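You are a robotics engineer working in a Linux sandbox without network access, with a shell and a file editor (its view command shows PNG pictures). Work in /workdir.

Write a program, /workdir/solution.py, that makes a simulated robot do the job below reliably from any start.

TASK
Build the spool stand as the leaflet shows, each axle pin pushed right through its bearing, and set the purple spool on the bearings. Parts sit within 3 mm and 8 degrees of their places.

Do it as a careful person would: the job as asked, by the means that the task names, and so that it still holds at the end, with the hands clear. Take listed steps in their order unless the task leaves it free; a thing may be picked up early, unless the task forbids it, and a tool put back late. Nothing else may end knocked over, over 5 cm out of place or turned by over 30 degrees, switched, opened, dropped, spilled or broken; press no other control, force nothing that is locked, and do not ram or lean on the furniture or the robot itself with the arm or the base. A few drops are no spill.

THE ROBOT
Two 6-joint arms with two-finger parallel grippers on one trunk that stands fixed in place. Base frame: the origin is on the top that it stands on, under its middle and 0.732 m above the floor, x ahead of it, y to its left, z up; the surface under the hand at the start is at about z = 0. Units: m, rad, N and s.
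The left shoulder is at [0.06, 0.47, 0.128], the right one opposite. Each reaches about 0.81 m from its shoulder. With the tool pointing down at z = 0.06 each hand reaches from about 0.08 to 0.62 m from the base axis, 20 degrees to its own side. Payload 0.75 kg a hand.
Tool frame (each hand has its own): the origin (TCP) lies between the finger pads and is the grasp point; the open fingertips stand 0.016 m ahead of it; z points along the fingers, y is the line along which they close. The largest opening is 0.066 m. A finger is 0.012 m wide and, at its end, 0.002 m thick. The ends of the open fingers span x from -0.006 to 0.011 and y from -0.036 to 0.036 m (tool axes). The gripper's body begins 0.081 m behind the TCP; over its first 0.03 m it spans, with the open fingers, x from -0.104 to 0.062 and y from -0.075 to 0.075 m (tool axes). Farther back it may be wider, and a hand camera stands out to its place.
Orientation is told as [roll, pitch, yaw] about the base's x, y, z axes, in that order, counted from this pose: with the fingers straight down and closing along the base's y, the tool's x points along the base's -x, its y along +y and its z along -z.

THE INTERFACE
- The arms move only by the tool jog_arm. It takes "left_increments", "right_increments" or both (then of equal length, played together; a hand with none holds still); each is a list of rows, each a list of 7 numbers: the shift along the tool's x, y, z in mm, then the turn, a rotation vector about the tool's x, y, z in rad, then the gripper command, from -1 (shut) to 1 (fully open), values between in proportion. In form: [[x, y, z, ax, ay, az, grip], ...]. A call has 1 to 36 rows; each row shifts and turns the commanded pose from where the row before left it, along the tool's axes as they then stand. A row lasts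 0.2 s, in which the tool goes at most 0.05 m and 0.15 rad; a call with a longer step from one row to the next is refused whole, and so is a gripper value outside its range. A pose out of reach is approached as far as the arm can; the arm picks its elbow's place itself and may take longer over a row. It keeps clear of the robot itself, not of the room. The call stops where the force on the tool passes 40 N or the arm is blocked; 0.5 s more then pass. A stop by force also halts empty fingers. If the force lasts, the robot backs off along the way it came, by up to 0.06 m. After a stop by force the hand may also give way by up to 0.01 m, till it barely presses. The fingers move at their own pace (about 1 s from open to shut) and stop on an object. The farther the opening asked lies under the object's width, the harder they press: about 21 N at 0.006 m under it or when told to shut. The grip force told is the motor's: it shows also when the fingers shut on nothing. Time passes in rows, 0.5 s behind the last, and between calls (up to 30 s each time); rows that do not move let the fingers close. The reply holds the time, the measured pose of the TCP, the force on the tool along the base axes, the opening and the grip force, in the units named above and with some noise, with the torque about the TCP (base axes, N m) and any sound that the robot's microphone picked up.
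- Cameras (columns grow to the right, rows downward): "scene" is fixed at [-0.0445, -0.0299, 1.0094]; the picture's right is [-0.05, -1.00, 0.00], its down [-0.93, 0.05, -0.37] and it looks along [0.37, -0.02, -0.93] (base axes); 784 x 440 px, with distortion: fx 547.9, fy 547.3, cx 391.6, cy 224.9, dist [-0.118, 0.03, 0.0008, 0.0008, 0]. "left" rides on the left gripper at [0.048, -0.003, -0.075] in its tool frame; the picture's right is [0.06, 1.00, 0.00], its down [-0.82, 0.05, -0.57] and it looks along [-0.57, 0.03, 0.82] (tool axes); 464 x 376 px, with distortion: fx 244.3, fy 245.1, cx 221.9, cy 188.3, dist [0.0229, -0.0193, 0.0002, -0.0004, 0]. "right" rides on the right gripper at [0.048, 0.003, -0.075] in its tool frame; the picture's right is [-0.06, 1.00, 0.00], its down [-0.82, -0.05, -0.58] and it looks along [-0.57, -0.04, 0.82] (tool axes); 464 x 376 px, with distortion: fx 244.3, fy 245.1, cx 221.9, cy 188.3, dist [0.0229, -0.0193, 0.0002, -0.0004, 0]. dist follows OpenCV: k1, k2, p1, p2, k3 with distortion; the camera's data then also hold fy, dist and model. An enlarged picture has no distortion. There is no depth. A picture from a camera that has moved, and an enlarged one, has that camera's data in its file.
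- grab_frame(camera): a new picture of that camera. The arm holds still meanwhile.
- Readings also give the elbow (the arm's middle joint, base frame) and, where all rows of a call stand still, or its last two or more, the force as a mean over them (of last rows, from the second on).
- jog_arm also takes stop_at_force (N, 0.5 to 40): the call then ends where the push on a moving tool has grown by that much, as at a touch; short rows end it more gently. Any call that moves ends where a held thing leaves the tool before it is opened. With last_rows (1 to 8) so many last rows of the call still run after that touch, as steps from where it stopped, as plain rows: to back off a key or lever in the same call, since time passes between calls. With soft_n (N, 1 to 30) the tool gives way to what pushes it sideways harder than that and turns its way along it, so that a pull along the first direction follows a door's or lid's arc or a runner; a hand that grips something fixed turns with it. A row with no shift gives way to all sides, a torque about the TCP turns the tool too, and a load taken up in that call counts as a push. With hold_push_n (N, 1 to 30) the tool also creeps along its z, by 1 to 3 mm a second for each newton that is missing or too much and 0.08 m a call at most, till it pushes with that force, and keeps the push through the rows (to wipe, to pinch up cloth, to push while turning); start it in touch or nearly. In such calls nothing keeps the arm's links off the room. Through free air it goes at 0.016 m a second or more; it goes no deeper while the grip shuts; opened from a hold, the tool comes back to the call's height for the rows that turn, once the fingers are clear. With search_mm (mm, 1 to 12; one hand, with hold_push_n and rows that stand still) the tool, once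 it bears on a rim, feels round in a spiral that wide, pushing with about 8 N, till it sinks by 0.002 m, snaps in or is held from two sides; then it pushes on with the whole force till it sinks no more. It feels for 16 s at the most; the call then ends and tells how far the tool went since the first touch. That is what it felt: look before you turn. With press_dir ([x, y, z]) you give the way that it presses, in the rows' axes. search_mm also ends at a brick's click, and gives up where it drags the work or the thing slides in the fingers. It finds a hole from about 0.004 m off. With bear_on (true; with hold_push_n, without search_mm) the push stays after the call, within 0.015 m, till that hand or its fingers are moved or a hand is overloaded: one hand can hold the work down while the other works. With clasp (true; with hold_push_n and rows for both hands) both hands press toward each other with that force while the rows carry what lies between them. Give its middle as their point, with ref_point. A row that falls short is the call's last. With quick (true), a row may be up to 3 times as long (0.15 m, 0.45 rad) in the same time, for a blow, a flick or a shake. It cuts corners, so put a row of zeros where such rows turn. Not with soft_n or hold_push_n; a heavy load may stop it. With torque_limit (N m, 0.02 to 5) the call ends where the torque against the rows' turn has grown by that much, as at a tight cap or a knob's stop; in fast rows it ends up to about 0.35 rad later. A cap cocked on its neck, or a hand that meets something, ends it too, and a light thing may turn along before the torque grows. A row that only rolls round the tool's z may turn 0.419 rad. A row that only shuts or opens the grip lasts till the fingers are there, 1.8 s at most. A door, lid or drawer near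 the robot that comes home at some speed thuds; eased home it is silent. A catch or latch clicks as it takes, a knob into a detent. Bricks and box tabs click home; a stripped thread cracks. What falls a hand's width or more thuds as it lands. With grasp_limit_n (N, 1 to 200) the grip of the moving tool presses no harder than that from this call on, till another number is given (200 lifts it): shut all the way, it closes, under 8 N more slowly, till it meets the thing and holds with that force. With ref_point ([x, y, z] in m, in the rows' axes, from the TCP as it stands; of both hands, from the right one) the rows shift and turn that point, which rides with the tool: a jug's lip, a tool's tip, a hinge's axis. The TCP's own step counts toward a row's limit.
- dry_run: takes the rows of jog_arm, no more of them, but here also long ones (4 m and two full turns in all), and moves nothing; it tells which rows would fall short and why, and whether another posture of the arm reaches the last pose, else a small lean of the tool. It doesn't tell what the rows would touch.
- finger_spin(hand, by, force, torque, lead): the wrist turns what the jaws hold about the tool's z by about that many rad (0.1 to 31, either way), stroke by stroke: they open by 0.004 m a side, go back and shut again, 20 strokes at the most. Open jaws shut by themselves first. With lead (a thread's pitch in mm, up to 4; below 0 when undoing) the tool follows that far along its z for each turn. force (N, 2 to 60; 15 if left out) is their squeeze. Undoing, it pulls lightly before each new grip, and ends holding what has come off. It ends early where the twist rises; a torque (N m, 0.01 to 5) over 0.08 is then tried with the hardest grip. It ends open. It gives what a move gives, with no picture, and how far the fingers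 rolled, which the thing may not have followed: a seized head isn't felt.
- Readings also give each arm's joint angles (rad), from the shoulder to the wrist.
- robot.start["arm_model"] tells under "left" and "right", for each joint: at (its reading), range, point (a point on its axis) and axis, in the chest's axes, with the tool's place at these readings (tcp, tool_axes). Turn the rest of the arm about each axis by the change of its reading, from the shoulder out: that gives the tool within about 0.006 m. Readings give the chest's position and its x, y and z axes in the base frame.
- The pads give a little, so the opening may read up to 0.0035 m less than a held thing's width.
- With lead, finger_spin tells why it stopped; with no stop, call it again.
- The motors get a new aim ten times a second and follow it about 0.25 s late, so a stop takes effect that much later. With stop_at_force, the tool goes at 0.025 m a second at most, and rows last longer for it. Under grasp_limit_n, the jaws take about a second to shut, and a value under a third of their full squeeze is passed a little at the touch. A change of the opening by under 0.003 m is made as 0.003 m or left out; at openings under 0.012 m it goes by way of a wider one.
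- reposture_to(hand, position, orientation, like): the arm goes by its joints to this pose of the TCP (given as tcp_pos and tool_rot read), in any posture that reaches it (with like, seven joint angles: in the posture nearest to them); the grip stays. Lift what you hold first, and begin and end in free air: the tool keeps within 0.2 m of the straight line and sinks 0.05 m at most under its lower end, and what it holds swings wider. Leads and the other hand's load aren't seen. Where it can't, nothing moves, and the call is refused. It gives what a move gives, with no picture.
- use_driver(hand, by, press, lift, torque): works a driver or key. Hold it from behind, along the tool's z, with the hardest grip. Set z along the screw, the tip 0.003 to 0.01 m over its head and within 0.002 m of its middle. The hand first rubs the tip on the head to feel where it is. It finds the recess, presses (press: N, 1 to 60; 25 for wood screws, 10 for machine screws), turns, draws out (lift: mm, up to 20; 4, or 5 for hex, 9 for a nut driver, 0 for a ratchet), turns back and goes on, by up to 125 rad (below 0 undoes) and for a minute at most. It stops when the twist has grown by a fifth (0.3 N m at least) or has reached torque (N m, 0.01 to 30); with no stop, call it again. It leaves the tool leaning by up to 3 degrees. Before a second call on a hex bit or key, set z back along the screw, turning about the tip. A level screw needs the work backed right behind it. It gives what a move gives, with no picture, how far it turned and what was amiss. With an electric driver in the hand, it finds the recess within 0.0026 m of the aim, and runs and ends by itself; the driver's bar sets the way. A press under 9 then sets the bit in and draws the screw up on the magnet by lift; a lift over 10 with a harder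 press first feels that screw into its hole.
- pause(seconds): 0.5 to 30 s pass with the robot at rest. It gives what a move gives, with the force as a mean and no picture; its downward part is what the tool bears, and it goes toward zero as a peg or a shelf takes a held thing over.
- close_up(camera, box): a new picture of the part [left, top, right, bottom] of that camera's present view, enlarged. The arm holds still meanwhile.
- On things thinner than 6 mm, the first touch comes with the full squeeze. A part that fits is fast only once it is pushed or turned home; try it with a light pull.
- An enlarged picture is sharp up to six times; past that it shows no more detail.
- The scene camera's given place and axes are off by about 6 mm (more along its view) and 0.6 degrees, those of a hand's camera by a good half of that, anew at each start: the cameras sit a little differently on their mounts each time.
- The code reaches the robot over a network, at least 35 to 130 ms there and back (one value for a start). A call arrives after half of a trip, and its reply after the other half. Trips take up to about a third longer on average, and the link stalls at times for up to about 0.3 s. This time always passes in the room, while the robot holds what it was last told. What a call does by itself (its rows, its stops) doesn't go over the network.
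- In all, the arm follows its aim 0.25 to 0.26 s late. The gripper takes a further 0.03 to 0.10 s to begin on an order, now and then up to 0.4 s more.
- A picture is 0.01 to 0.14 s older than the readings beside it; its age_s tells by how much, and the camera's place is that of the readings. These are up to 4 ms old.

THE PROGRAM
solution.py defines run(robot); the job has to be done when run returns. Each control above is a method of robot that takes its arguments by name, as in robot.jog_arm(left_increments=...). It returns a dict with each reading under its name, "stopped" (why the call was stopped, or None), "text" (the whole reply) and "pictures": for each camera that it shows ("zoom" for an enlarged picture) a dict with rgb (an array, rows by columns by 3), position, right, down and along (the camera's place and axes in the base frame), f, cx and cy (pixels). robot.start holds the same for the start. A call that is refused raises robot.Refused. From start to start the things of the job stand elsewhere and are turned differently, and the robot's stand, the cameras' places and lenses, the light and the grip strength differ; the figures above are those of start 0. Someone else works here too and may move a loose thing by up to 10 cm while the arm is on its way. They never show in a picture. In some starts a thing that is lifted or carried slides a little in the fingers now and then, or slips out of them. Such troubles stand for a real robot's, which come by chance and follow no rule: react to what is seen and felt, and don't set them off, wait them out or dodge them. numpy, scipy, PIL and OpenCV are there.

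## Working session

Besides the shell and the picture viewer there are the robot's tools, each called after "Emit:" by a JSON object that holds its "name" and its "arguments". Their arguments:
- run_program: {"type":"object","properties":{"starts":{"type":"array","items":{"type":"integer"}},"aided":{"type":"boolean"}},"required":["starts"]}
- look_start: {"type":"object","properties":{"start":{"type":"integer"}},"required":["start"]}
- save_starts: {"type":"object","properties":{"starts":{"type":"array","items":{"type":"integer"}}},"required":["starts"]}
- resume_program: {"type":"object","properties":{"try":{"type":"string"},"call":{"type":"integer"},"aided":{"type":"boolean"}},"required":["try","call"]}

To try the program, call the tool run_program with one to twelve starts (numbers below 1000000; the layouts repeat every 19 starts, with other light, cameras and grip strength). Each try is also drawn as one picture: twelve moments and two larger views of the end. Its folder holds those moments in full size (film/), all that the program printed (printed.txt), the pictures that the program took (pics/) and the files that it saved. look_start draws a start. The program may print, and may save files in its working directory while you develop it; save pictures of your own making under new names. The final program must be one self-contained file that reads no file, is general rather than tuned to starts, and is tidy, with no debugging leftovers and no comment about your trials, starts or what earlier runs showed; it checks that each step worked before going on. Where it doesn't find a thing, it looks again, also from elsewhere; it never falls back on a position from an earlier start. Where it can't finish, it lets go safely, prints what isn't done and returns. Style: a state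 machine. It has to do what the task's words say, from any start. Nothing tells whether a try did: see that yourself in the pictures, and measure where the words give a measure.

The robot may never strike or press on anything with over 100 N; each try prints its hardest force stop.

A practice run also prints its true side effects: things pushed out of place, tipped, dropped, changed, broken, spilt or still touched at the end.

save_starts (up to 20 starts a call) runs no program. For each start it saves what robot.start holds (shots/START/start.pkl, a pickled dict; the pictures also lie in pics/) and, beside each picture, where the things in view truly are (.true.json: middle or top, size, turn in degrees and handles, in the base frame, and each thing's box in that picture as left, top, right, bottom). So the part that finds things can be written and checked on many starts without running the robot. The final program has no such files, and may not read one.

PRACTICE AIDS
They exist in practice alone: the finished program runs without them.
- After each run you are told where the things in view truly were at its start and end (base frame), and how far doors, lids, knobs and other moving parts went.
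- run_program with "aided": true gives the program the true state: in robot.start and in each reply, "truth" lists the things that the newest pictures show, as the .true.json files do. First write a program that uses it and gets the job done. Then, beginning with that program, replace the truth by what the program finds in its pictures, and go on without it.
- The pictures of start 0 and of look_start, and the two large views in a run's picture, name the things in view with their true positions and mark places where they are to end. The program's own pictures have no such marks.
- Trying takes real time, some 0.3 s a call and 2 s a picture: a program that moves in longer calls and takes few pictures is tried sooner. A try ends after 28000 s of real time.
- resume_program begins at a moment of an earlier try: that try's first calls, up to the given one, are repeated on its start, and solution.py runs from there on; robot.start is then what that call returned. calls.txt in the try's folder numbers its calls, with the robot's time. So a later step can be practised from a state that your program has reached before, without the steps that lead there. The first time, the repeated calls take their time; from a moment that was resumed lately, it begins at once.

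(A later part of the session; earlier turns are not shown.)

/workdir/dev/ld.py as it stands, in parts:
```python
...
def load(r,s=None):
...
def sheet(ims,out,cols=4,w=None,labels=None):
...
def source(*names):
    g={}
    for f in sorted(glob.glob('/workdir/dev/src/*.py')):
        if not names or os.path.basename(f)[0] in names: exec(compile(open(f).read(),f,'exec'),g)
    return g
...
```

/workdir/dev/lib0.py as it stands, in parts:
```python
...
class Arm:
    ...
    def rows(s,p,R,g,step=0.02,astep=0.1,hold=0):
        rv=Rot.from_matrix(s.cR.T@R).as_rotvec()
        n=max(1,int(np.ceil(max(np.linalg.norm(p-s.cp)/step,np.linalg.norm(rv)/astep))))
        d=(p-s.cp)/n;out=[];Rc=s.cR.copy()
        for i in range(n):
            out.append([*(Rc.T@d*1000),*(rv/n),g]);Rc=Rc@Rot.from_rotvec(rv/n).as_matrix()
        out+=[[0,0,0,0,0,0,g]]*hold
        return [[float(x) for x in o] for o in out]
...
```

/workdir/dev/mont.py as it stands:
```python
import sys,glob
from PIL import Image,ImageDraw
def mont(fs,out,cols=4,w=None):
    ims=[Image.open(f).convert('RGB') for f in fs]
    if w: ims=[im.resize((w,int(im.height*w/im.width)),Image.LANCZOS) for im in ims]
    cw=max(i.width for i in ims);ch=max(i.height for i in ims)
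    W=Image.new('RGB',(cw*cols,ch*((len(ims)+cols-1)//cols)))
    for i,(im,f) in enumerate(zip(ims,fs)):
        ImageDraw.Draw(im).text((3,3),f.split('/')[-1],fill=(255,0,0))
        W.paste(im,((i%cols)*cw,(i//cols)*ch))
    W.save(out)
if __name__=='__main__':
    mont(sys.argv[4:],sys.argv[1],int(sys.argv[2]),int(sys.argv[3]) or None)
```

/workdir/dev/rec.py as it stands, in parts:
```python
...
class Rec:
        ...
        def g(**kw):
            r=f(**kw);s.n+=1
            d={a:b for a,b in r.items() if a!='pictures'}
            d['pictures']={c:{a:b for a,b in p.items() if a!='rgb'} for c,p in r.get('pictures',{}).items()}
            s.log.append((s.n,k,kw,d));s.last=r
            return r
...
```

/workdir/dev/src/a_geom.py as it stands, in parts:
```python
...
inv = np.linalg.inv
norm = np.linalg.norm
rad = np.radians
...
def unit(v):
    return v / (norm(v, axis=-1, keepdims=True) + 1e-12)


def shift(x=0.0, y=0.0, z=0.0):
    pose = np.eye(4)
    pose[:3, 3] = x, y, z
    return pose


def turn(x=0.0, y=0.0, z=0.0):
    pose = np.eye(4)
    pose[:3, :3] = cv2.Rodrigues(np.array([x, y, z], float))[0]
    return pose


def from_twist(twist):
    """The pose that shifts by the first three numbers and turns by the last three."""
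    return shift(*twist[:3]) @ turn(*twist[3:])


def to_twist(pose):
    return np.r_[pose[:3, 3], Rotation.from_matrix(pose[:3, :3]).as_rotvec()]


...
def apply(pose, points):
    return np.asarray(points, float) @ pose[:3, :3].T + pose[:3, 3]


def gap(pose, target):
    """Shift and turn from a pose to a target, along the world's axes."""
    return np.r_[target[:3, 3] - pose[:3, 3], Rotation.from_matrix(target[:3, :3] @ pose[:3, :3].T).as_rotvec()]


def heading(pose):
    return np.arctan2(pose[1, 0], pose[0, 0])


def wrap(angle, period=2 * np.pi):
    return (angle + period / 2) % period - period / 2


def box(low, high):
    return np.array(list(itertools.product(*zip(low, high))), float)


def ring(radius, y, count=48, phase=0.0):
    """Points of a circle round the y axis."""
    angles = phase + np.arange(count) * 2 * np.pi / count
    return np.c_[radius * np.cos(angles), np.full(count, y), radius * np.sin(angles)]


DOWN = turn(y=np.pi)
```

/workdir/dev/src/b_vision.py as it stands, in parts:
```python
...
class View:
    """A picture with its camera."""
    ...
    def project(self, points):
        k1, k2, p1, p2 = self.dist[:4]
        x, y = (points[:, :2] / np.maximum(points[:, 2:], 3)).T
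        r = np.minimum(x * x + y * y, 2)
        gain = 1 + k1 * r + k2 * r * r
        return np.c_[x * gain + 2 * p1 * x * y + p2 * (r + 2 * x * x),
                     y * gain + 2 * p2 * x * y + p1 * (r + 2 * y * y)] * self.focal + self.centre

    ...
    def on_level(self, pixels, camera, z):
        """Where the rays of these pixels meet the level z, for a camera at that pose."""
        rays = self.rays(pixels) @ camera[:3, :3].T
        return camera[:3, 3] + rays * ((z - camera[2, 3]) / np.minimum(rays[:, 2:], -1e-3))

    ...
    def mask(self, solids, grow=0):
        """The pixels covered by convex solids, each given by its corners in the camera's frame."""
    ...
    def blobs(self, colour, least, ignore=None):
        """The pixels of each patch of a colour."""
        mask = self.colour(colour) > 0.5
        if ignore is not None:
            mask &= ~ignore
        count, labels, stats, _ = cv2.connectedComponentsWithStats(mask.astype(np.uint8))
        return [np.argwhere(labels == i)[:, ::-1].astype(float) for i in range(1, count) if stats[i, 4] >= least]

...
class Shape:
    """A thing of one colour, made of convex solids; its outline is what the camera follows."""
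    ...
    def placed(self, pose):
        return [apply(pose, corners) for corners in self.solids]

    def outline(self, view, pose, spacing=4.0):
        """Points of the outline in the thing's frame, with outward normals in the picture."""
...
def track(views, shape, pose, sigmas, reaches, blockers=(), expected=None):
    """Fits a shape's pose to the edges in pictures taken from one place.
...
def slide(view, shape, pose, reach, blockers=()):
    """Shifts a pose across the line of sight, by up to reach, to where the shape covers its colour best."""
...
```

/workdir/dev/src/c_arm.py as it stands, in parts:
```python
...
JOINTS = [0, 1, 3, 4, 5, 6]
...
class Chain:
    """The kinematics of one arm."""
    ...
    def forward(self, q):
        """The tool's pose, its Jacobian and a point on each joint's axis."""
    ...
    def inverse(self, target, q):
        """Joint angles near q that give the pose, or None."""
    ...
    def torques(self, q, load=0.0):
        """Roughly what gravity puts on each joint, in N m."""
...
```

View /tmp/a.png

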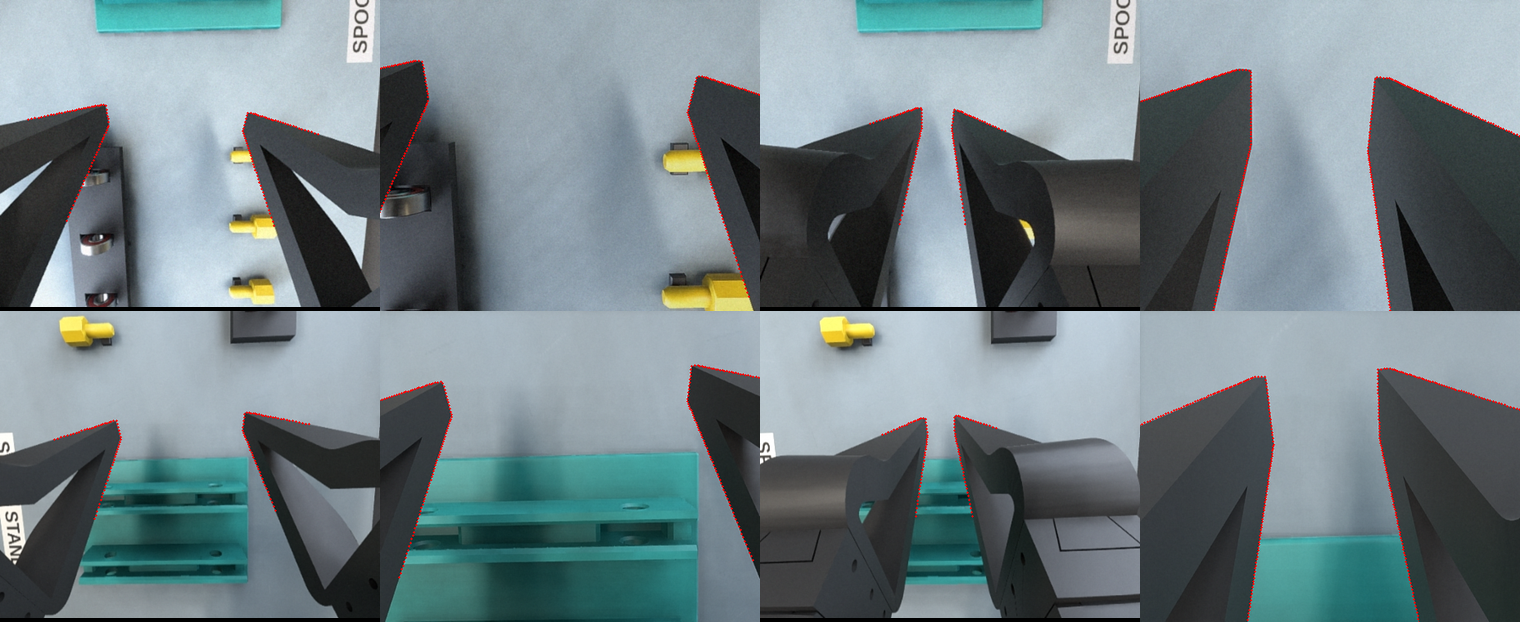

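```bash
cd /workdir; export OMP_NUM_THREADS=1; cat > dev/src/b_wshapes.py <<'EOF'

# ---------------------------------------------------------------- the things

BOARD_Z = 9.0
FINGERTIP = shift(2.5, 0, 16)

RAIL_Y, RAIL_HALF, SLOT_HALF, RAIL_END, RAIL_TOP = 23.5, 7.97, 3.8, 55.0, 25.7
PLATE_X, PLATE_Y, PLATE_TOP = 62.0, 48.0, 4.19
AXLE_X, AXLE_Z = 36.0, 17.9
WALL_Y = RAIL_Y + RAIL_HALF


def finger(width, side, length=70.0):
    """One finger's wedge, in the frame between the fingertips."""
    return np.array([[x, side * (width / 2 + y), -back] for back in (0, length)
                     for x in (5.04 + 0.188 * back, -5.04 - 0.36 * back) for y in (0.097 * back, 1.68 + 0.444 * back)])


def fingers(width):
    return Shape("dark", [finger(width, 1), finger(width, -1)], lambda p: p[:, 2] > np.where(p[:, 0] > 0, -30, -44))


def hand_solids(width):
    """What of a hand its own camera sees: the fingers and their carriers."""
    return [finger(width, side) for side in (1, -1)] + [
        box([-30, side * (width / 2 + 7), -80], [20, side * (width / 2 + 90), -55]) for side in (1, -1)]


class Stand(Shape):
    """The teal base: origin under its middle, x along the rails."""

    def __init__(self):
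        round_edge = [(1.5 - 1.5 * np.cos(a), z + 1.5 * np.sin(a * way))
                      for z, way in ((1.5, -1), (PLATE_TOP - 1.5, 1)) for a in np.linspace(0, np.pi / 2, 4)]
        solids = [np.array([[sx * (PLATE_X - inset), sy * (PLATE_Y - inset), z]
                            for inset, z in round_edge for sx in (-1, 1) for sy in (-1, 1)])]
        self.lines, self.blocks = [], []
        for rail in (-RAIL_Y, RAIL_Y):
            solids.append(box([-RAIL_END, rail - SLOT_HALF, 2], [RAIL_END, rail + SLOT_HALF, 18.9]))
            for side in (-1, 1):
                out, brim, slot = (rail + side * y for y in (RAIL_HALF, SLOT_HALF + 1.5, SLOT_HALF))
                profile = [(out, PLATE_TOP), (out, RAIL_TOP), (brim, RAIL_TOP), (slot, RAIL_TOP - 1.5)]
                solids.append(np.array([[x, y, z] for x in (-RAIL_END, RAIL_END) for y, z in profile + [(slot, 2)]]))
                self.blocks.append((min(out, slot), max(out, slot)))
                self.lines += [((-RAIL_END, y, z), (RAIL_END, y, z), 40) for y, z in profile]
                self.lines += [((x, out, PLATE_TOP), (x, out, RAIL_TOP), 8) for x in (-RAIL_END, RAIL_END)]
                self.lines += [((x, out, RAIL_TOP), (x, brim, RAIL_TOP), 2) for x in (-RAIL_END, RAIL_END)]
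            self.lines += [((x, rail - RAIL_HALF, PLATE_TOP), (x, rail + RAIL_HALF, PLATE_TOP), 6) for x in (-RAIL_END, RAIL_END)]
        super().__init__("teal", solids)

    def behind_wall(self, points, eye):
        hidden, way = np.zeros(len(points), bool), eye - points
        for low, high in self.blocks:
            ends = (np.array([[-RAIL_END + 0.2, low + 0.2, 0], [RAIL_END - 0.2, high - 0.2, RAIL_TOP - 0.8]])[:, None] - points) / way
            hidden |= np.maximum(ends.min(0).max(1), 0) < ends.max(0).min(1)
        return hidden

    def edges(self, view, pose):
        eye = inv(pose)[:3, 3] + 1e-6
        points = [np.linspace(a, b, 2 * count + 1)[1::2] for a, b, count in self.lines]
        tangents = [np.tile(np.subtract(b, a), (count, 1)) for a, b, count in self.lines]
        for side, x in itertools.product((-1, 1), (-AXLE_X, AXLE_X)):
            if side * eye[1] > WALL_Y + 10:
                points.append(ring(5.13, side * WALL_Y, 20) + [x, 0, AXLE_Z])
                tangents.append(ring(1, 0, 20, np.pi / 2))
        points, tangents = np.vstack(points), unit(np.vstack(tangents))
        pixels = view.project(apply(pose, points))
        way = unit(view.project(apply(pose, points + 0.1 * tangents)) - pixels)
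        keep = ~self.behind_wall(points, eye) & view.at(view.mask(self.placed(pose), -2), pixels)
        inner = points[keep], np.c_[way[:, 1], -way[:, 0]][keep], np.zeros(keep.sum(), bool)
        return tuple(np.concatenate(pair) for pair in zip(self.outline(view, pose), inner))


STAND = Stand()

EOF
cat > dev/viz.py <<'EOF'
import cv2,numpy as np
def overlay(v,fit,apply,sc=1):
    im=cv2.resize(v.rgb,None,fx=sc,fy=sc,interpolation=cv2.INTER_CUBIC).copy()
    for fit in (fit if isinstance(fit,list) else [fit]):
      for f in getattr(fit,'found',[]):
        if f[0] is not v: continue
        px=v.project(apply(fit.pose,f[1]));m=((px-f[4])*f[2]).sum(1)
        for u,mm,c in zip(px,m,f[5]):
            cv2.circle(im,tuple(((u+.5)*sc-.5).round().astype(int).tolist()),1,(255,0,0) if abs(mm)<f[7] and c>.05 else (0,0,255),-1)
    return im
def toolpose(g,r,h):
    pose = g['shift'](*np.array(r[h + "_tcp_pos"]) * 1e3)
    pose[:3, :3] = g['Rotation'].from_euler("xyz", r[h + "_tool_rot"]).as_matrix() @ g['DOWN'][:3, :3];return pose
EOF
cat > dev/an_cal.py <<'EOF'
import sys,time;sys.path.insert(0,'dev')
from ld import *
from viz import *
G=source('a','b','c');globals().update(G)
out={};ims=[];lab=[]
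for S in(3,6,8,9):
    L=pickle.load(open(f'runs/006_start{S}/log.pkl','rb'));st=pickle.load(open(f'shots/{S}/start.pkl','rb'))
    B=shift(*[t for t in L[0][1]['truth'] if t['name']=='stand base'][0]['centre'][:2],0);B[:3,3]*=1e3;B[2,3]=9
    for h in('left','right'):
        ch=Chain(st,h);M=inv(toolpose(G,st,h))@View(st['pictures'][h]).pose;rows=[];fs=[]
        V=[]
        for tag,r in L:
            if 't' in r: last=r
            if tag[0]=='pic' and tag[1]==h: V.append((View(tag[2]),last))
        for v,_ in V[4:14]:
            T0=inv(M)@FINGERTIP;f=track([v],fingers(66),slide(v,fingers(66),T0,10),[6,6,6,.01,.01,.01],[5,3,2.1,1,1],expected=T0)
            fs.append((f.support,f.pose,to_twist(inv(T0)@f.pose)))
        fs.sort(key=lambda a:-a[0]);F=fs[0][1]
        print(S,h,'finger',[round(a[0],2) for a in fs[:4]],fs[0][2][:3],np.std([a[2] for a in fs[:5]],0)*[1,1,1,57,57,57])
        for i,(v,last) in enumerate(V):
            t=time.time()
            T0=inv(v.pose@inv(M)@FINGERTIP@inv(F))@B;bl=[apply(F,s) for s in hand_solids(66)]
            f=track([v],STAND,slide(v,STAND,T0,35,bl),[15,15,8,.06,.06,.08],[10,7,5,3,3,2,1.2,1.2],bl,expected=T0)
            q=ch.inverse(v.pose@inv(M),np.array(last[h+'_joint angles'])[JOINTS])
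            Ft=B@inv(f.pose)@F;e=gap(ch.forward(q)[0]@FINGERTIP,Ft)
            rows.append((q,Ft,f.support,f.count,f.spread,f.pose,F))
            if S==6 and i%3==0: print('  ',i,round(f.support,2),f.count,f.spread*[1,1,1,57,57,57],e*[1,1,1,57,57,57],round(time.time()-t,2));ims.append(overlay(v,f,apply));lab.append(i)
        out[S,h]=(B,rows)
pickle.dump(out,open('/tmp/cal.pkl','wb'))
sheet(ims[2:6]+ims[10:14],'/tmp/a.png',4,400)
EOF
python3 dev/an_cal.py
```

```text
Traceback (most recent call last):
  File "/workdir/dev/an_cal.py", line 8, in <module>
    B=shift(*[t for t in L[0][1]['truth'] if t['name']=='stand base'][0]['centre'][:2],0);B[:3,3]*=1e3;B[2,3]=9
             ~~~~~~~~~~~~~~~~~~~~~~~~~~~~~~~~~~~~~~~~~~~~~~~~~~~~~~~~^^^
IndexError: list index out of range
```

```bash
cd /workdir; export OMP_NUM_THREADS=1; sed -i "s/for t in L\[0\]\[1\]\['truth'\] if/for t in __import__('json').load(open(f'shots\/{S}\/pics\/000_scene.true.json'))['things'] if/" dev/an_cal.py; python3 dev/an_cal.py
```

```text
3 left finger [np.float64(1.0), np.float64(1.0), np.float64(1.0), np.float64(1.0)] [ 4.41  0.04 -4.05] [0.01 0.02 0.01 0.01 0.02 0.01]
3 right finger [np.float64(0.99), np.float64(0.96), np.float64(0.64), np.float64(0.61)] [ 1.59 -0.87  7.05] [0.12 0.22 0.53 0.08 0.04 0.49]
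6 left finger [np.float64(1.0), np.float64(1.0), np.float64(1.0), np.float64(1.0)] [-3.31  1.22  3.01] [0.01 0.05 0.03 0.02 0.02 0.02]
   0 1.0 294 [0.31 0.12 0.51 0.21 0.76 0.19] [-2.85 -5.57  2.04  0.83 -3.86 -3.02] 0.06
   3 0.97 349 [0.4  0.09 0.43 0.23 0.71 0.15] [-1.49 -5.35  1.16  0.66 -3.53 -3.02] 0.1
   6 0.95 547 [0.12 0.07 0.21 0.18 0.26 0.07] [-2.94 -4.4  -1.16  1.01 -3.8  -3.29] 0.1
   9 0.97 466 [0.2  0.09 0.39 0.22 0.49 0.09] [-2.92 -4.14 -0.66  1.14 -3.95 -3.02] 0.09
   12 0.99 478 [0.15 0.11 0.25 0.17 0.32 0.11] [-1.07 -4.18 -0.18  1.47 -2.67 -3.52] 0.09
   15 1.0 581 [0.19 0.14 0.32 0.21 0.29 0.1 ] [-1.21 -3.79 -1.    1.56 -2.77 -3.09] 0.1
   18 0.86 519 [0.2  0.15 0.29 0.16 0.26 0.1 ] [-0.35 -3.24 -1.54  1.43 -2.37 -3.39] 0.09
   21 0.9 287 [0.18 0.27 0.62 0.3  0.43 0.21] [-3.63 -2.88 -5.02 -1.17 -3.31 -3.56] 0.1
6 right finger [np.float64(1.0), np.float64(0.98), np.float64(0.96), np.float64(0.95)] [ 3.71 -1.38 -4.63] [0.03 0.09 0.16 0.06 0.03 0.08]
   0 0.98 372 [0.47 0.15 0.9  0.38 1.24 0.2 ] [ 1.51 -3.05 -2.76 -0.83 -0.36  4.05] 0.09
   3 0.87 454 [0.21 0.24 0.92 0.47 0.76 0.19] [-11.36   5.32   1.93  -1.96  -3.09   2.46] 0.09
   6 0.96 544 [0.25 0.15 0.75 0.34 0.84 0.14] [-1.83 -1.66 -2.23 -0.55 -1.68  3.84] 0.1
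   9 0.95 522 [0.3  0.14 0.74 0.39 0.95 0.13] [-0.17 -1.51 -3.49 -0.69 -1.87  3.66] 0.07
   12 0.97 471 [0.18 0.28 0.62 0.27 0.51 0.21] [-1.11 -1.71 -3.22 -0.36 -1.98  3.7 ] 0.07
   15 0.59 453 [0.18 0.41 0.7  0.39 0.54 0.27] [-2.23 -1.95 -0.93 -0.36 -2.03  3.43] 0.08
   18 0.96 231 [0.45 0.35 1.14 0.41 1.13 0.37] [ 0.69 -2.98 -1.43 -1.44 -0.48  4.09] 0.06
   21 0.77 370 [0.33 0.81 1.06 0.4  0.57 0.35] [-0.75 -2.2   0.52 -1.18 -0.34  3.99] 0.07
8 left finger [np.float64(1.0), np.float64(1.0), np.float64(1.0), np.float64(1.0)] [-2.03 -0.89  3.64] [0.01 0.05 0.01 0.01 0.03 0.03]
8 right finger [np.float64(0.95), np.float64(0.91), np.float64(0.9), np.float64(0.86)] [ 8.04 -0.72 -6.05] [0.08 0.11 0.34 0.04 0.03 0.04]
9 left finger [np.float64(1.0), np.float64(1.0), np.float64(1.0), np.float64(1.0)] [ 1.9  -3.47  1.6 ] [0.01 0.01 0.02 0.01 0.01 0.01]
9 right finger [np.float64(0.93), np.float64(0.93), np.float64(0.92), np.float64(0.91)] [ 1.89  2.82 -2.44] [1.63 1.63 4.96 0.15 0.08 0.68]
```

```bash
cd /workdir; export OMP_NUM_THREADS=1; cat > dev/an_cal2.py <<'EOF'
import sys,time;sys.path.insert(0,'dev')
from ld import *
G=source('a','b','c');globals().update(G)
out=pickle.load(open('/tmp/cal.pkl','rb'))
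for (S,h),(B,rows) in out.items():
    st=pickle.load(open(f'shots/{S}/start.pkl','rb'));ch=Chain(st,h)
    prev=None;D=[]
    for q,Ft,sup,cnt,sp,P,F in rows:
        way=np.sign(q-prev) if prev is not None else 0*q;prev=q
        if sup<.85 or cnt<300: continue
        T,J,_=ch.forward(q);T=T@FINGERTIP;J=J.copy();J[:3]+=np.cross(J[3:].T,T[:3,:3]@FINGERTIP[:3,3]).T
        D.append((gap(T,Ft),J,ch.torques(q),way,T))
    W=np.array([1,1,1,100,100,100.])
    print(S,h,len(D))
    for name in('dq','dq+sign','dq+flex','dq+flex+root','all+lash'):
        X=[]
        for e,J,tau,way,T in D:
            c=[J]
            if 'sign' in name or 'all' in name:c.append((J*np.tanh(tau/.03))[:,[3,4]])
            if 'flex' in name or 'all' in name:c.append((J*tau/[1,5,3,.3,.3,1])[:,[1,3,4]])
            if 'root' in name or 'all' in name:c.append(np.eye(6)[:,:3]*300)
            if 'lash' in name:c.append(J*way)
            X.append(np.hstack(c)*W[:,None])
        X=np.vstack(X);y=np.concatenate([d[0]*W for d in D]);n=X.shape[1]
        x=np.linalg.solve(X.T@X/.09+np.eye(n)/.03**2,X.T@y/.09);r=(y-X@x).reshape(-1,6)/W*[1,1,1,57,57,57]
        print('   %-13s'%name,r.std(0),(x*1e3).round(0).astype(int).tolist())
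EOF
python3 dev/an_cal2.py
```

```text
3 left 24
   dq            [0.68 0.25 0.39 0.16 0.34 0.08] [-7, -9, 3, 36, -3, 24]
   dq+sign       [0.58 0.27 0.38 0.17 0.37 0.09] [-7, -9, 3, 37, -2, 25, 2, -1]
   dq+flex       [0.58 0.29 0.35 0.17 0.37 0.08] [-7, -11, 3, 36, -2, 25, 2, 3, -1]
   dq+flex+root  [0.3  0.26 0.36 0.16 0.29 0.09] [-5, 22, -15, 34, -5, 27, -8, -2, 0, -6, 18, 11]
   all+lash      [0.23 0.25 0.36 0.16 0.27 0.08] [-6, 24, -18, 34, -4, 26, 1, 1, -8, -5, 0, -8, 19, 11, 0, 0, 0, -1, 0, -1]
3 right 19
   dq            [1.88 0.93 1.08 0.45 0.66 0.15] [-8, -5, 1, -1, 26, -42]
   dq+sign       [1.44 0.97 1.09 0.43 0.81 0.17] [-7, -5, 1, 12, 27, -41, 16, 0]
   dq+flex       [1.76 0.92 1.03 0.48 0.7  0.16] [-8, -8, 2, 2, 26, -42, 2, 9, 0]
   dq+flex+root  [1.77 0.87 1.06 0.39 0.68 0.17] [-10, 11, -12, 2, 25, -44, -4, 7, 3, -8, -10, 4]
   all+lash      [1.43 0.93 1.02 0.32 0.79 0.18] [-11, 15, -18, 12, 27, -43, 15, 2, -4, -4, 2, -10, -12, 3, 0, 0, 0, -1, -1, 0]
6 left 22
   dq            [0.61 0.57 0.78 0.31 0.48 0.16] [24, 3, -5, -50, -12, -20]
   dq+sign       [0.6  0.62 0.75 0.26 0.47 0.2 ] [25, 3, -6, -49, -11, -19, 3, 2]
   dq+flex       [0.66 0.62 0.63 0.29 0.48 0.2 ] [25, -3, -6, -50, -11, -19, 4, 4, 2]
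   dq+flex+root  [0.58 0.4  0.68 0.28 0.45 0.1 ] [20, 45, -16, -51, -25, -26, -8, -2, 1, -15, 9, 35]
   all+lash      [0.35 0.43 0.58 0.26 0.44 0.11] [20, 43, -17, -52, -25, -24, 1, 2, -7, -2, 0, -15, 9, 35, -1, -1, 0, -1, 0, 0]
6 right 16
   dq            [2.9  2.07 1.51 0.63 0.77 0.41] [11, -4, 10, -18, -2, -58]
   dq+sign       [2.59 2.05 1.54 0.66 0.88 0.42] [11, -6, 14, -21, -4, -58, -6, -3]
   dq+flex       [2.63 2.11 1.54 0.64 0.85 0.42] [11, -4, 14, -20, -5, -58, -2, -7, -8]
   dq+flex+root  [2.57 2.09 1.51 0.65 0.88 0.42] [-5, -10, 10, -19, 4, -73, 0, -5, -6, -21, 15, -9]
   all+lash      [2.4  1.87 1.48 0.7  0.94 0.45] [-1, -29, 16, -22, 6, -70, -11, -1, 8, 9, -5, -13, 18, -16, 1, -1, 0, -2, 0, 0]
8 left 22
   dq            [0.64 0.66 0.63 0.23 0.28 0.15] [4, -4, 4, 13, -15, 38]
   dq+sign       [0.62 0.68 0.62 0.24 0.28 0.15] [4, -4, 4, 13, -15, 38, 1, -1]
   dq+flex       [0.62 0.68 0.48 0.26 0.28 0.16] [4, -10, 4, 11, -14, 39, 4, 3, -1]
   dq+flex+root  [0.5  0.6  0.49 0.2  0.27 0.16] [1, 27, -17, 11, -18, 35, -5, -3, 1, -13, 16, 15]
   all+lash      [0.41 0.54 0.42 0.18 0.27 0.13] [0, 29, -19, 10, -18, 35, -2, 1, -6, 0, 2, -15, 17, 16, -1, -1, -1, -1, 1, -1]
8 right 17
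   dq            [1.77 1.18 1.4  0.42 0.5  0.15] [6, -2, -1, -16, 4, 41]
   dq+sign       [1.62 1.08 1.41 0.43 0.56 0.15] [6, -2, -1, -20, 4, 41, -6, 0]
   dq+flex       [1.75 1.12 1.35 0.43 0.51 0.15] [6, 4, -2, -18, 4, 41, -5, -5, 0]
   dq+flex+root  [1.72 0.94 1.32 0.44 0.5  0.2 ] [-1, -20, -21, -16, 34, 38, 3, -1, 5, -5, 14, -38]
   all+lash      [1.43 0.9  1.27 0.44 0.51 0.22] [-1, -8, -20, -18, 28, 36, -5, -1, -2, 4, 7, -6, 9, -31, -2, 0, -1, -3, 0, -3]
9 left 24
   dq            [1.34 0.84 0.88 0.7  0.36 0.07] [-15, -6, 1, 41, 1, -50]
   dq+sign       [0.93 0.87 0.85 0.7  0.47 0.13] [-14, -6, 1, 41, 4, -48, 5, -4]
   dq+flex       [0.92 0.86 0.8  0.73 0.47 0.13] [-14, -7, 1, 39, 3, -47, 1, 8, -4]
   dq+flex+root  [0.51 0.85 0.8  0.68 0.27 0.08] [-6, 52, -24, 36, -9, -41, -14, 0, -3, -3, 28, 33]
   all+lash      [0.53 0.77 0.72 0.68 0.27 0.07] [-7, 53, -29, 37, -8, -41, 3, 1, -13, -6, -2, -6, 30, 32, 0, 0, 2, 0, 1, 0]
9 right 12
   dq            [4.99 3.53 1.8  0.32 0.93 0.18] [-3, 3, -39, -30, 64, 21]
   dq+sign       [5.28 2.63 1.74 0.34 0.86 0.24] [-4, 8, -48, -26, 71, 21, 5, 9]
   dq+flex       [5.04 3.31 1.73 0.32 0.93 0.21] [-4, 10, -45, -26, 67, 21, -3, 14, 9]
   dq+flex+root  [4.78 2.93 1.8  0.27 1.   0.46] [-7, 72, -4, -29, -2, 9, -21, 4, -5, -22, -25, 98]
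   all+lash      [3.14 2.41 1.62 0.61 0.9  0.71] [24, 118, 7, -29, -50, 40, 6, 22, -28, 4, -44, 10, -81, 164, -9, -4, 0, 2, 3, 2]
```

```bash
cd /workdir; export OMP_NUM_THREADS=1; cat > dev/shapefit.py <<'EOF'
import sys,time,json;sys.path.insert(0,'dev')
from ld import *
from viz import *
G=source('a','b','c');globals().update(G)
from scipy.optimize import least_squares
def pic(f):
    f=glob.glob(f)[0][:-4];p=json.load(open(f+'.json'));p['rgb']=np.asarray(Image.open(f+'.png').convert('RGB'));return View(p)
def sdist(v,solids,E):
    d=[]
    for c in solids:
        px=v.project(c);h=px[cv2.convexHull(px.astype('f4'),returnPoints=False)[:,0]];w=np.roll(h,-1,0)-h;k=norm(w,axis=1)>1e-3;h=h[k];w=unit(w[k]);n=np.c_[w[:,1],-w[:,0]]
        d.append((E@n.T-(h*n).sum(1)).max(1))
    return np.min(d,0)
def shapefit(make,g,free,S,rounds=4,reach=(1.5,1,1),sig=(10,10,10,.1,.1,.1),psig=.5):
    g0=dict(g)
    for it in range(rounds):
        fs=[]
        for s in S:
            f=track([s[0]],make(g),s[1],sig,reach,s[3] if len(s)>3 else (),expected=s[2]);s[1]=f.pose;fs.append(f)
        def res(x):
            sh=make({**g,**dict(zip(free,x))});out=[]
            for i,(s,f) in enumerate(zip(S,fs)):
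                T=s[1]@from_twist(x[len(free)+6*i:][:6]*[1,1,1,.01,.01,.01])
                out.append(sdist(s[0],sh.placed(T),f.found[0][4])*f.found[0][5]);out.append(to_twist(inv(s[2])@T)/sig)
            return np.r_[np.concatenate(out),(x[:len(free)]-[g0[k] for k in free])*psig]
        r=least_squares(res,np.r_[[g[k] for k in free],np.zeros(6*len(S))],loss='cauchy',f_scale=.5,max_nfev=12,diff_step=None)
        g={**g,**dict(zip(free,r.x))}
        for i,s in enumerate(S): s[1]=s[1]@from_twist(r.x[len(free)+6*i:][:6]*[1,1,1,.01,.01,.01])
        print({k:round(float(v),2) for k,v in g.items()},round(np.median(np.abs(r.fun)),3),[round(f.support,2) for f in fs])
    return g,fs
if __name__=='__main__':
    def make(g):
        R=lambda af:af/2/np.cos(np.pi/8)
        head=np.vstack([ring(R(g['af']-2*g['r']*(1-np.cos(a))),y+s*g['r']*np.sin(a),8,np.pi/8) for y,s in((-g['hl']+g['r'],-1),(-g['r'],1)) for a in np.linspace(0,np.pi/2,4)])
        shaft=np.vstack([ring(g['sr'],-1),ring(g['sr'],g['sl']-g['tl']),ring(g['tr'],g['sl'])])
        return Shape('yellow',[head,shaft])
    g=dict(af=15,r=.4,hl=15,sr=3.85,sl=16,tl=2,tr=2.5)
    S=[]
    for f,ys in(('runs/003_start0/pics/054_*.png',[159,211,263,315]),('runs/005_start0/pics/014_*.png',[159,211,263,315]),('runs/005_start0/pics/021_*.png',[159,211,263,315])):
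        v=pic(f);C=v.pose.copy();C[:3,:3]=turn(*rad([1.5,-2.3,-3.4]))[:3,:3]@C[:3,:3]
        b=max(v.blobs('yellow',500),key=len);c=v.on_level([b.mean(0)],C,16.5)[0]
        T=inv(C)@shift(*c)@turn(z=-np.pi/2)@shift(0,3,0)
        f=track([v],make(g),T,[5,5,5,.03,.03,.05],[4,3,2,1]);S.append([v,f.pose,f.pose])
    g,fs=shapefit(make,g,['r','hl','sr','sl','tl','tr'],S,sig=(5,5,5,.02,.02,.05))
    sheet([overlay(s[0],f,apply) for s,f in zip(S,fs)],'/tmp/a.png',3)
    for f in fs: print(f.spread*[1,1,1,57,57,57],f.swell)
EOF
python3 dev/shapefit.py
```

```text
{'af': 15.0, 'r': 0.93, 'hl': 14.45, 'sr': 3.94, 'sl': 16.34, 'tl': 1.92, 'tr': 2.66} 0.13 [np.float64(0.75), np.float64(0.86), np.float64(0.88)]
{'af': 15.0, 'r': 0.92, 'hl': 14.08, 'sr': 3.92, 'sl': 16.56, 'tl': 1.93, 'tr': 2.55} 0.085 [np.float64(0.81), np.float64(0.95), np.float64(1.0)]
{'af': 15.0, 'r': 0.93, 'hl': 14.07, 'sr': 3.92, 'sl': 16.55, 'tl': 1.91, 'tr': 2.56} 0.079 [np.float64(0.81), np.float64(0.95), np.float64(1.0)]
{'af': 15.0, 'r': 0.95, 'hl': 14.09, 'sr': 3.92, 'sl': 16.54, 'tl': 1.93, 'tr': 2.57} 0.075 [np.float64(0.81), np.float64(0.95), np.float64(1.0)]
[0.06 0.27 0.64 0.78 0.99 0.32] -0.0016282756915734723
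[0.61 0.07 0.53 0.6  0.87 0.72] 0.0011650183461186271
[0.05 0.26 1.29 0.92 1.04 0.38] 0.007356718798702587
```

View /tmp/a.png

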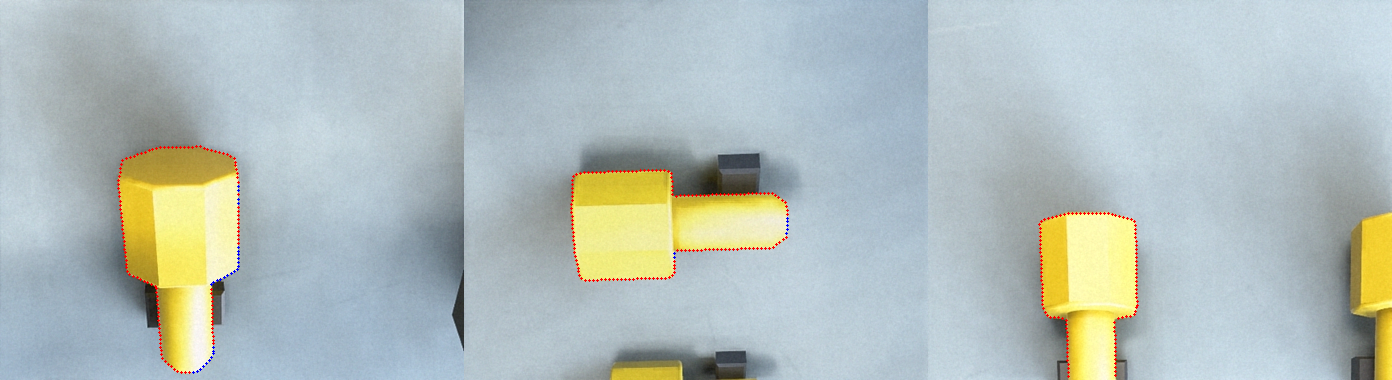

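```bash
cd /workdir; export OMP_NUM_THREADS=1; python3 - <<'EOF'
import json,glob,numpy as np
for S in range(19):
    T={}
    for f in glob.glob(f'shots/{S}/pics/*.true.json'):
        for t in json.load(open(f))['things']: T[t['name']]=t
    b=np.array(T['stand base']['centre']);sp=T.get('small filament spool');lf=T.get('spool stand leaflet')
    print(S,b[:2],'spool',sp and ((np.array(sp['centre'])-b)[:2].round(3).tolist(),sp['yaw']),'leaf',lf and ((np.array(lf['centre'])-b)[:2].round(3).tolist(),lf['size'],lf['yaw']),[k for k in T if k not in('stand base','small filament spool','spool stand leaflet','ball bearing','axle pin','stand kit board')])
EOF
python3 dev/mont.py /tmp/a.png 3 520 shots/{3,6,11,13,5,10}/pics/000_scene.png
```

```text
0 [0.315 0.025] spool ([0.057, -0.239], 7.0) leaf None []Traceback (most recent call last):
  File "<stdin>", line 6, in <module>
KeyError: 'stand base'
```

```bash
cd /workdir; export OMP_NUM_THREADS=1; python3 - <<'EOF'
import json,glob,numpy as np
for S in range(19):
    T={}
    for f in glob.glob(f'shots/{S}/pics/*.true.json'):
        for t in json.load(open(f))['things']: T[t['name']]=t
    b=np.array(T['stand kit board']['centre'])-[.01,0,0];sp=T.get('small filament spool');lf=T.get('spool stand leaflet')
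    print(S,b[:2],'stand base' in T,'spool',sp and ((np.array(sp['centre'])-b)[:2].round(3).tolist(),sp['yaw']),'leaf',lf and ((np.array(lf['centre'])-b)[:2].round(3).tolist(),lf['size'],lf['yaw']),[k for k in T if k not in('stand base','small filament spool','spool stand leaflet','ball bearing','axle pin','stand kit board')])
EOF
python3 dev/mont.py /tmp/a.png 3 520 shots/{1,6,11,13,5,10}/pics/000_scene.png
```

```text
0 [0.315 0.025] True spool ([0.057, -0.239], 7.0) leaf None []Traceback (most recent call last):
  File "<stdin>", line 6, in <module>
KeyError: 'stand kit board'
```

```bash
cd /workdir; ls shots/1/pics shots/2/pics; python3 -c "
import json
print(json.load(open('shots/1/pics/000_scene.true.json')))" | cut -c1-600
```

```text
shots/1/pics:
000_left.json
000_left.png
000_left.true.json
000_right.json
000_right.png
000_right.true.json
000_scene.json
000_scene.png
000_scene.true.json

shots/2/pics:
000_left.json
000_left.png
000_left.true.json
000_right.json
000_right.png
000_right.true.json
000_scene.json
000_scene.png
000_scene.true.json
{'time_s': 0.0, 'things': [{'name': 'ball bearing', 'centre': [0.284, 0.315, 0.02], 'size': [0.022, 0.022, 0.007], 'yaw': 0.0, 'tilt': 90, 'foot_top_z': [0.008, 0.032], 'box': [248, 223, 253, 233]}, {'name': 'axle pin', 'centre': [0.171, 0.315, 0.017], 'size': [0.015, 0.015, 0.031], 'yaw': -90.0, 'tilt': 90, 'foot_top_z': [0.009, 0.024], 'box': [243, 272, 252, 287]}, {'name': 'ball bearing', 'centre': [0.284, 0.267, 0.02], 'size': [0.022, 0.022, 0.007], 'yaw': 0.0, 'tilt': 90, 'foot_top_z': [0.008, 0.032], 'box': [271, 222, 276, 233]}, {'name': 'axle pin', 'centre': [0.171, 0.263, 0.017], 'siz
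```

```bash
cd /workdir; export OMP_NUM_THREADS=1; python3 - <<'EOF'
import json,glob,numpy as np
for S in range(19):
    T={};ps=[]
    for f in glob.glob(f'shots/{S}/pics/*.true.json'):
        for t in json.load(open(f))['things']:
            T[t['name']]=t
            if t['name']=='axle pin':ps.append(t['centre'])
    b=np.array([ps[0][0]+.044,0.025 if any(abs(p[1]-.315)<.002 or abs(p[1]-.159)<.001 for p in ps) and not any(abs(p[1]-.109)<.001 for p in ps) else -.025,0]);sp=T.get('small filament spool');lf=T.get('spool stand leaflet')
    print(S,b[:2],'stand base' in T,'spool',sp and ((np.array(sp['centre'])-b)[:2].round(3).tolist(),sp['yaw']),'leaf',lf and ((np.array(lf['centre'])-b)[:2].round(3).tolist(),lf['size'],lf['yaw']),[k for k in T if k not in('stand base','small filament spool','spool stand leaflet','ball bearing','axle pin','stand kit board')])
EOF
python3 dev/mont.py /tmp/a.png 3 520 shots/{1,6,11,13,5,10}/pics/000_scene.png
```

```text
0 [0.315 0.025] True spool ([0.057, -0.239], 7.0) leaf None []
1 [0.215 0.025] False spool ([0.057, -0.309], -26.0) leaf None []
2 [ 0.265 -0.025] True spool ([0.021, -0.151], 127.0) leaf ([0.274, 0.014], [0.42, 0.193, 0.265], -90.0) []
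3 [0.215 0.025] True spool ([0.012, -0.258], 8.0) leaf ([0.274, 0.0], [0.42, 0.193, 0.265], -90.0) []
4 [ 0.215 -0.025] True spool ([0.011, -0.166], -97.0) leaf ([0.28, 0.039], [0.42, 0.193, 0.265], -89.0) []
5 [ 0.315 -0.025] True spool ([0.033, -0.314], 66.0) leaf ([0.28, 0.095], [0.42, 0.193, 0.265], -89.0) []
6 [ 0.265 -0.025] True spool ([0.048, -0.144], 165.0) leaf ([0.273, 0.015], [0.42, 0.193, 0.265], -90.0) []
7 [0.315 0.025] True spool ([0.113, -0.245], 0.0) leaf ([0.28, -0.013], [0.42, 0.193, 0.265], -92.0) []
8 [ 0.215 -0.025] True spool ([0.015, -0.166], 61.0) leaf ([0.276, 0.041], [0.42, 0.193, 0.265], -89.0) []
9 [ 0.265 -0.025] True spool ([0.024, -0.131], 85.0) leaf ([0.277, 0.008], [0.42, 0.193, 0.265], -91.0) []
10 [0.265 0.025] False spool ([0.009, -0.125], 104.0) leaf None []
11 [ 0.365 -0.025] True spool ([0.112, -0.097], 174.0) leaf ([0.272, 0.001], [0.42, 0.193, 0.265], -90.0) []
12 [ 0.215 -0.025] True spool ([-0.021, -0.297], -171.0) leaf ([0.283, -0.017], [0.42, 0.193, 0.265], -89.0) []
13 [ 0.365 -0.025] True spool ([0.043, -0.168], -153.0) leaf ([0.282, 0.053], [0.42, 0.193, 0.265], -91.0) []
14 [0.315 0.025] True spool ([0.0, -0.249], -14.0) leaf ([0.277, -0.036], [0.42, 0.193, 0.265], -89.0) []
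15 [ 0.265 -0.025] True spool ([0.001, -0.206], -21.0) leaf ([0.275, -0.018], [0.42, 0.193, 0.265], -91.0) []
16 [0.365 0.025] True spool ([0.013, -0.267], -161.0) leaf ([0.27, 0.016], [0.42, 0.193, 0.265], -90.0) []
17 [0.215 0.025] False spool ([0.055, -0.165], -14.0) leaf None []
18 [0.215 0.025] True spool ([0.105, -0.264], -83.0) leaf ([0.279, -0.002], [0.42, 0.193, 0.265], -91.0) []
```

View /tmp/a.png

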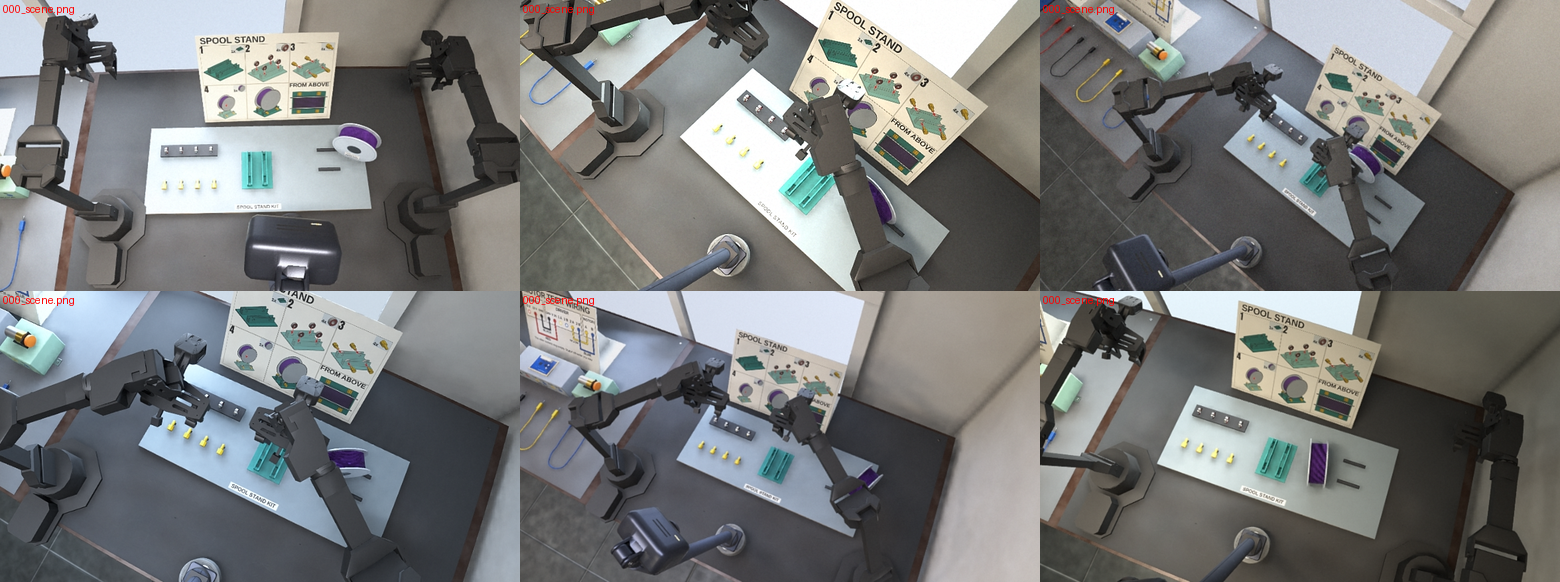

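```bash
cd /workdir; export OMP_NUM_THREADS=1; cat > dev/reach.py <<'EOF'
import sys,time;sys.path.insert(0,'dev')
from ld import *
G=source('a','b','c');globals().update(G)
st=pickle.load(open('shots/0/start.pkl','rb'))
C={h:Chain(st,h) for h in('left','right')}
def ik(h,T):
    c=C[h];T=T@inv(FINGERTIP);p=T[:3,3]-c.points[0];q1=-np.arctan2(p[1],p[0]);yaw=wrap(heading(T@inv(DOWN)))
    for y in sorted([yaw,yaw-2*np.pi,yaw+2*np.pi],key=lambda y:abs(q1+y))[:1]:
        q=c.inverse(T,np.array([q1,.3,1.5,0,1.3,q1+y]))
    return q
for bx in(215,265,315,365):
  for by in(-25,25):
    print(bx,by)
    for h,sg in(('left',1),('right',-1)):
        o=[]
        for lean in(15,25):
          for x in(-36,36):
            q=ik(h,shift(bx+x,by+sg*40,22)@turn(x=-sg*rad(lean))@turn(z=sg*np.pi/2)@DOWN);o.append(None if q is None else q[[2,5]].round(2).tolist())
        print('  pin',h,o)
    o=[]
    for x,y in((36,-23.5),(-36,-23.5),(36,23.5)):
        for lean in range(0,50,5):
            q=ik('left',shift(bx+x,by+y,55)@turn(y=-rad(lean))@DOWN)
            if q is not None and q[2]>.7:break
        o.append((lean,q[2].round(2)))
    print('  bearing',[(a,float(b)) for a,b in o],'spool',[None if q is None else float(q[2].round(2)) for q in[ik('right',shift(bx,by,170)@turn(y=-rad(l))@DOWN) for l in(0,15,30)]])
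EOF
python3 dev/reach.py
```

```text
215 -25
  pin left [[1.78, 2.78], [1.65, 2.6], [1.94, 2.61], [1.81, 2.4]]
  pin right [[1.98, -3.56], [1.86, -3.77], [2.13, -3.79], [2.0, -4.02]]
  bearing [(0, 0.87), (0, 1.05), (0, 1.21)] spool [1.15, 1.27, 1.38]
215 25
  pin left [[1.98, 2.72], [1.86, 2.52], [2.13, 2.5], [2.0, 2.26]]
  pin right [[1.78, -3.5], [1.65, -3.68], [1.94, -3.67], [1.81, -3.89]]
  bearing [(0, 1.23), (0, 1.37), (0, 1.48)] spool [0.78, 0.94, 1.08]
265 -25
  pin left [[1.7, 2.65], [1.53, 2.5], [1.86, 2.45], [1.7, 2.29]]
  pin right [[1.9, -3.71], [1.74, -3.87], [2.04, -3.96], [1.88, -4.13]]
  bearing [(5, 0.75), (0, 0.94), (0, 1.07)] spool [1.02, 1.19, 1.33]
265 25
  pin left [[1.9, 2.57], [1.74, 2.41], [2.04, 2.32], [1.88, 2.16]]
  pin right [[1.7, -3.63], [1.53, -3.78], [1.86, -3.83], [1.7, -3.99]]
  bearing [(0, 1.09), (0, 1.28), (0, 1.35)] spool [0.57, 0.83, 1.02]
315 -25
  pin left [[1.59, 2.54], [1.38, 2.42], [1.75, 2.33], [1.55, 2.22]]
  pin right [[1.79, -3.83], [1.59, -3.96], [1.93, -4.09], [1.73, -4.2]]
  bearing [(15, 0.7), (0, 0.76), (0, 0.85)] spool [0.84, 1.07, 1.26]
315 25
  pin left [[1.79, 2.45], [1.59, 2.32], [1.93, 2.2], [1.73, 2.09]]
  pin right [[1.59, -3.74], [1.38, -3.87], [1.75, -3.95], [1.55, -4.06]]
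  bearing [(0, 0.88), (0, 1.15), (0, 1.19)] spool [None, 0.65, 0.93]
365 -25
  pin left [[1.45, 2.45], [1.19, 2.35], [1.62, 2.25], [1.37, 2.17]]
  pin right [[1.66, -3.93], [1.41, -4.03], [1.8, -4.17], [1.56, -4.24]]
  bearing [(30, 0.77), (10, 0.71), (10, 0.79)] spool [0.49, 0.89, 1.14]
365 25
  pin left [[1.66, 2.36], [1.41, 2.26], [1.8, 2.11], [1.56, 2.04]]
  pin right [[1.45, -3.83], [1.19, -3.93], [1.62, -4.03], [1.37, -4.11]]
  bearing [(10, 0.82), (0, 0.98), (0, 0.96)] spool [None, None, 0.77]
```

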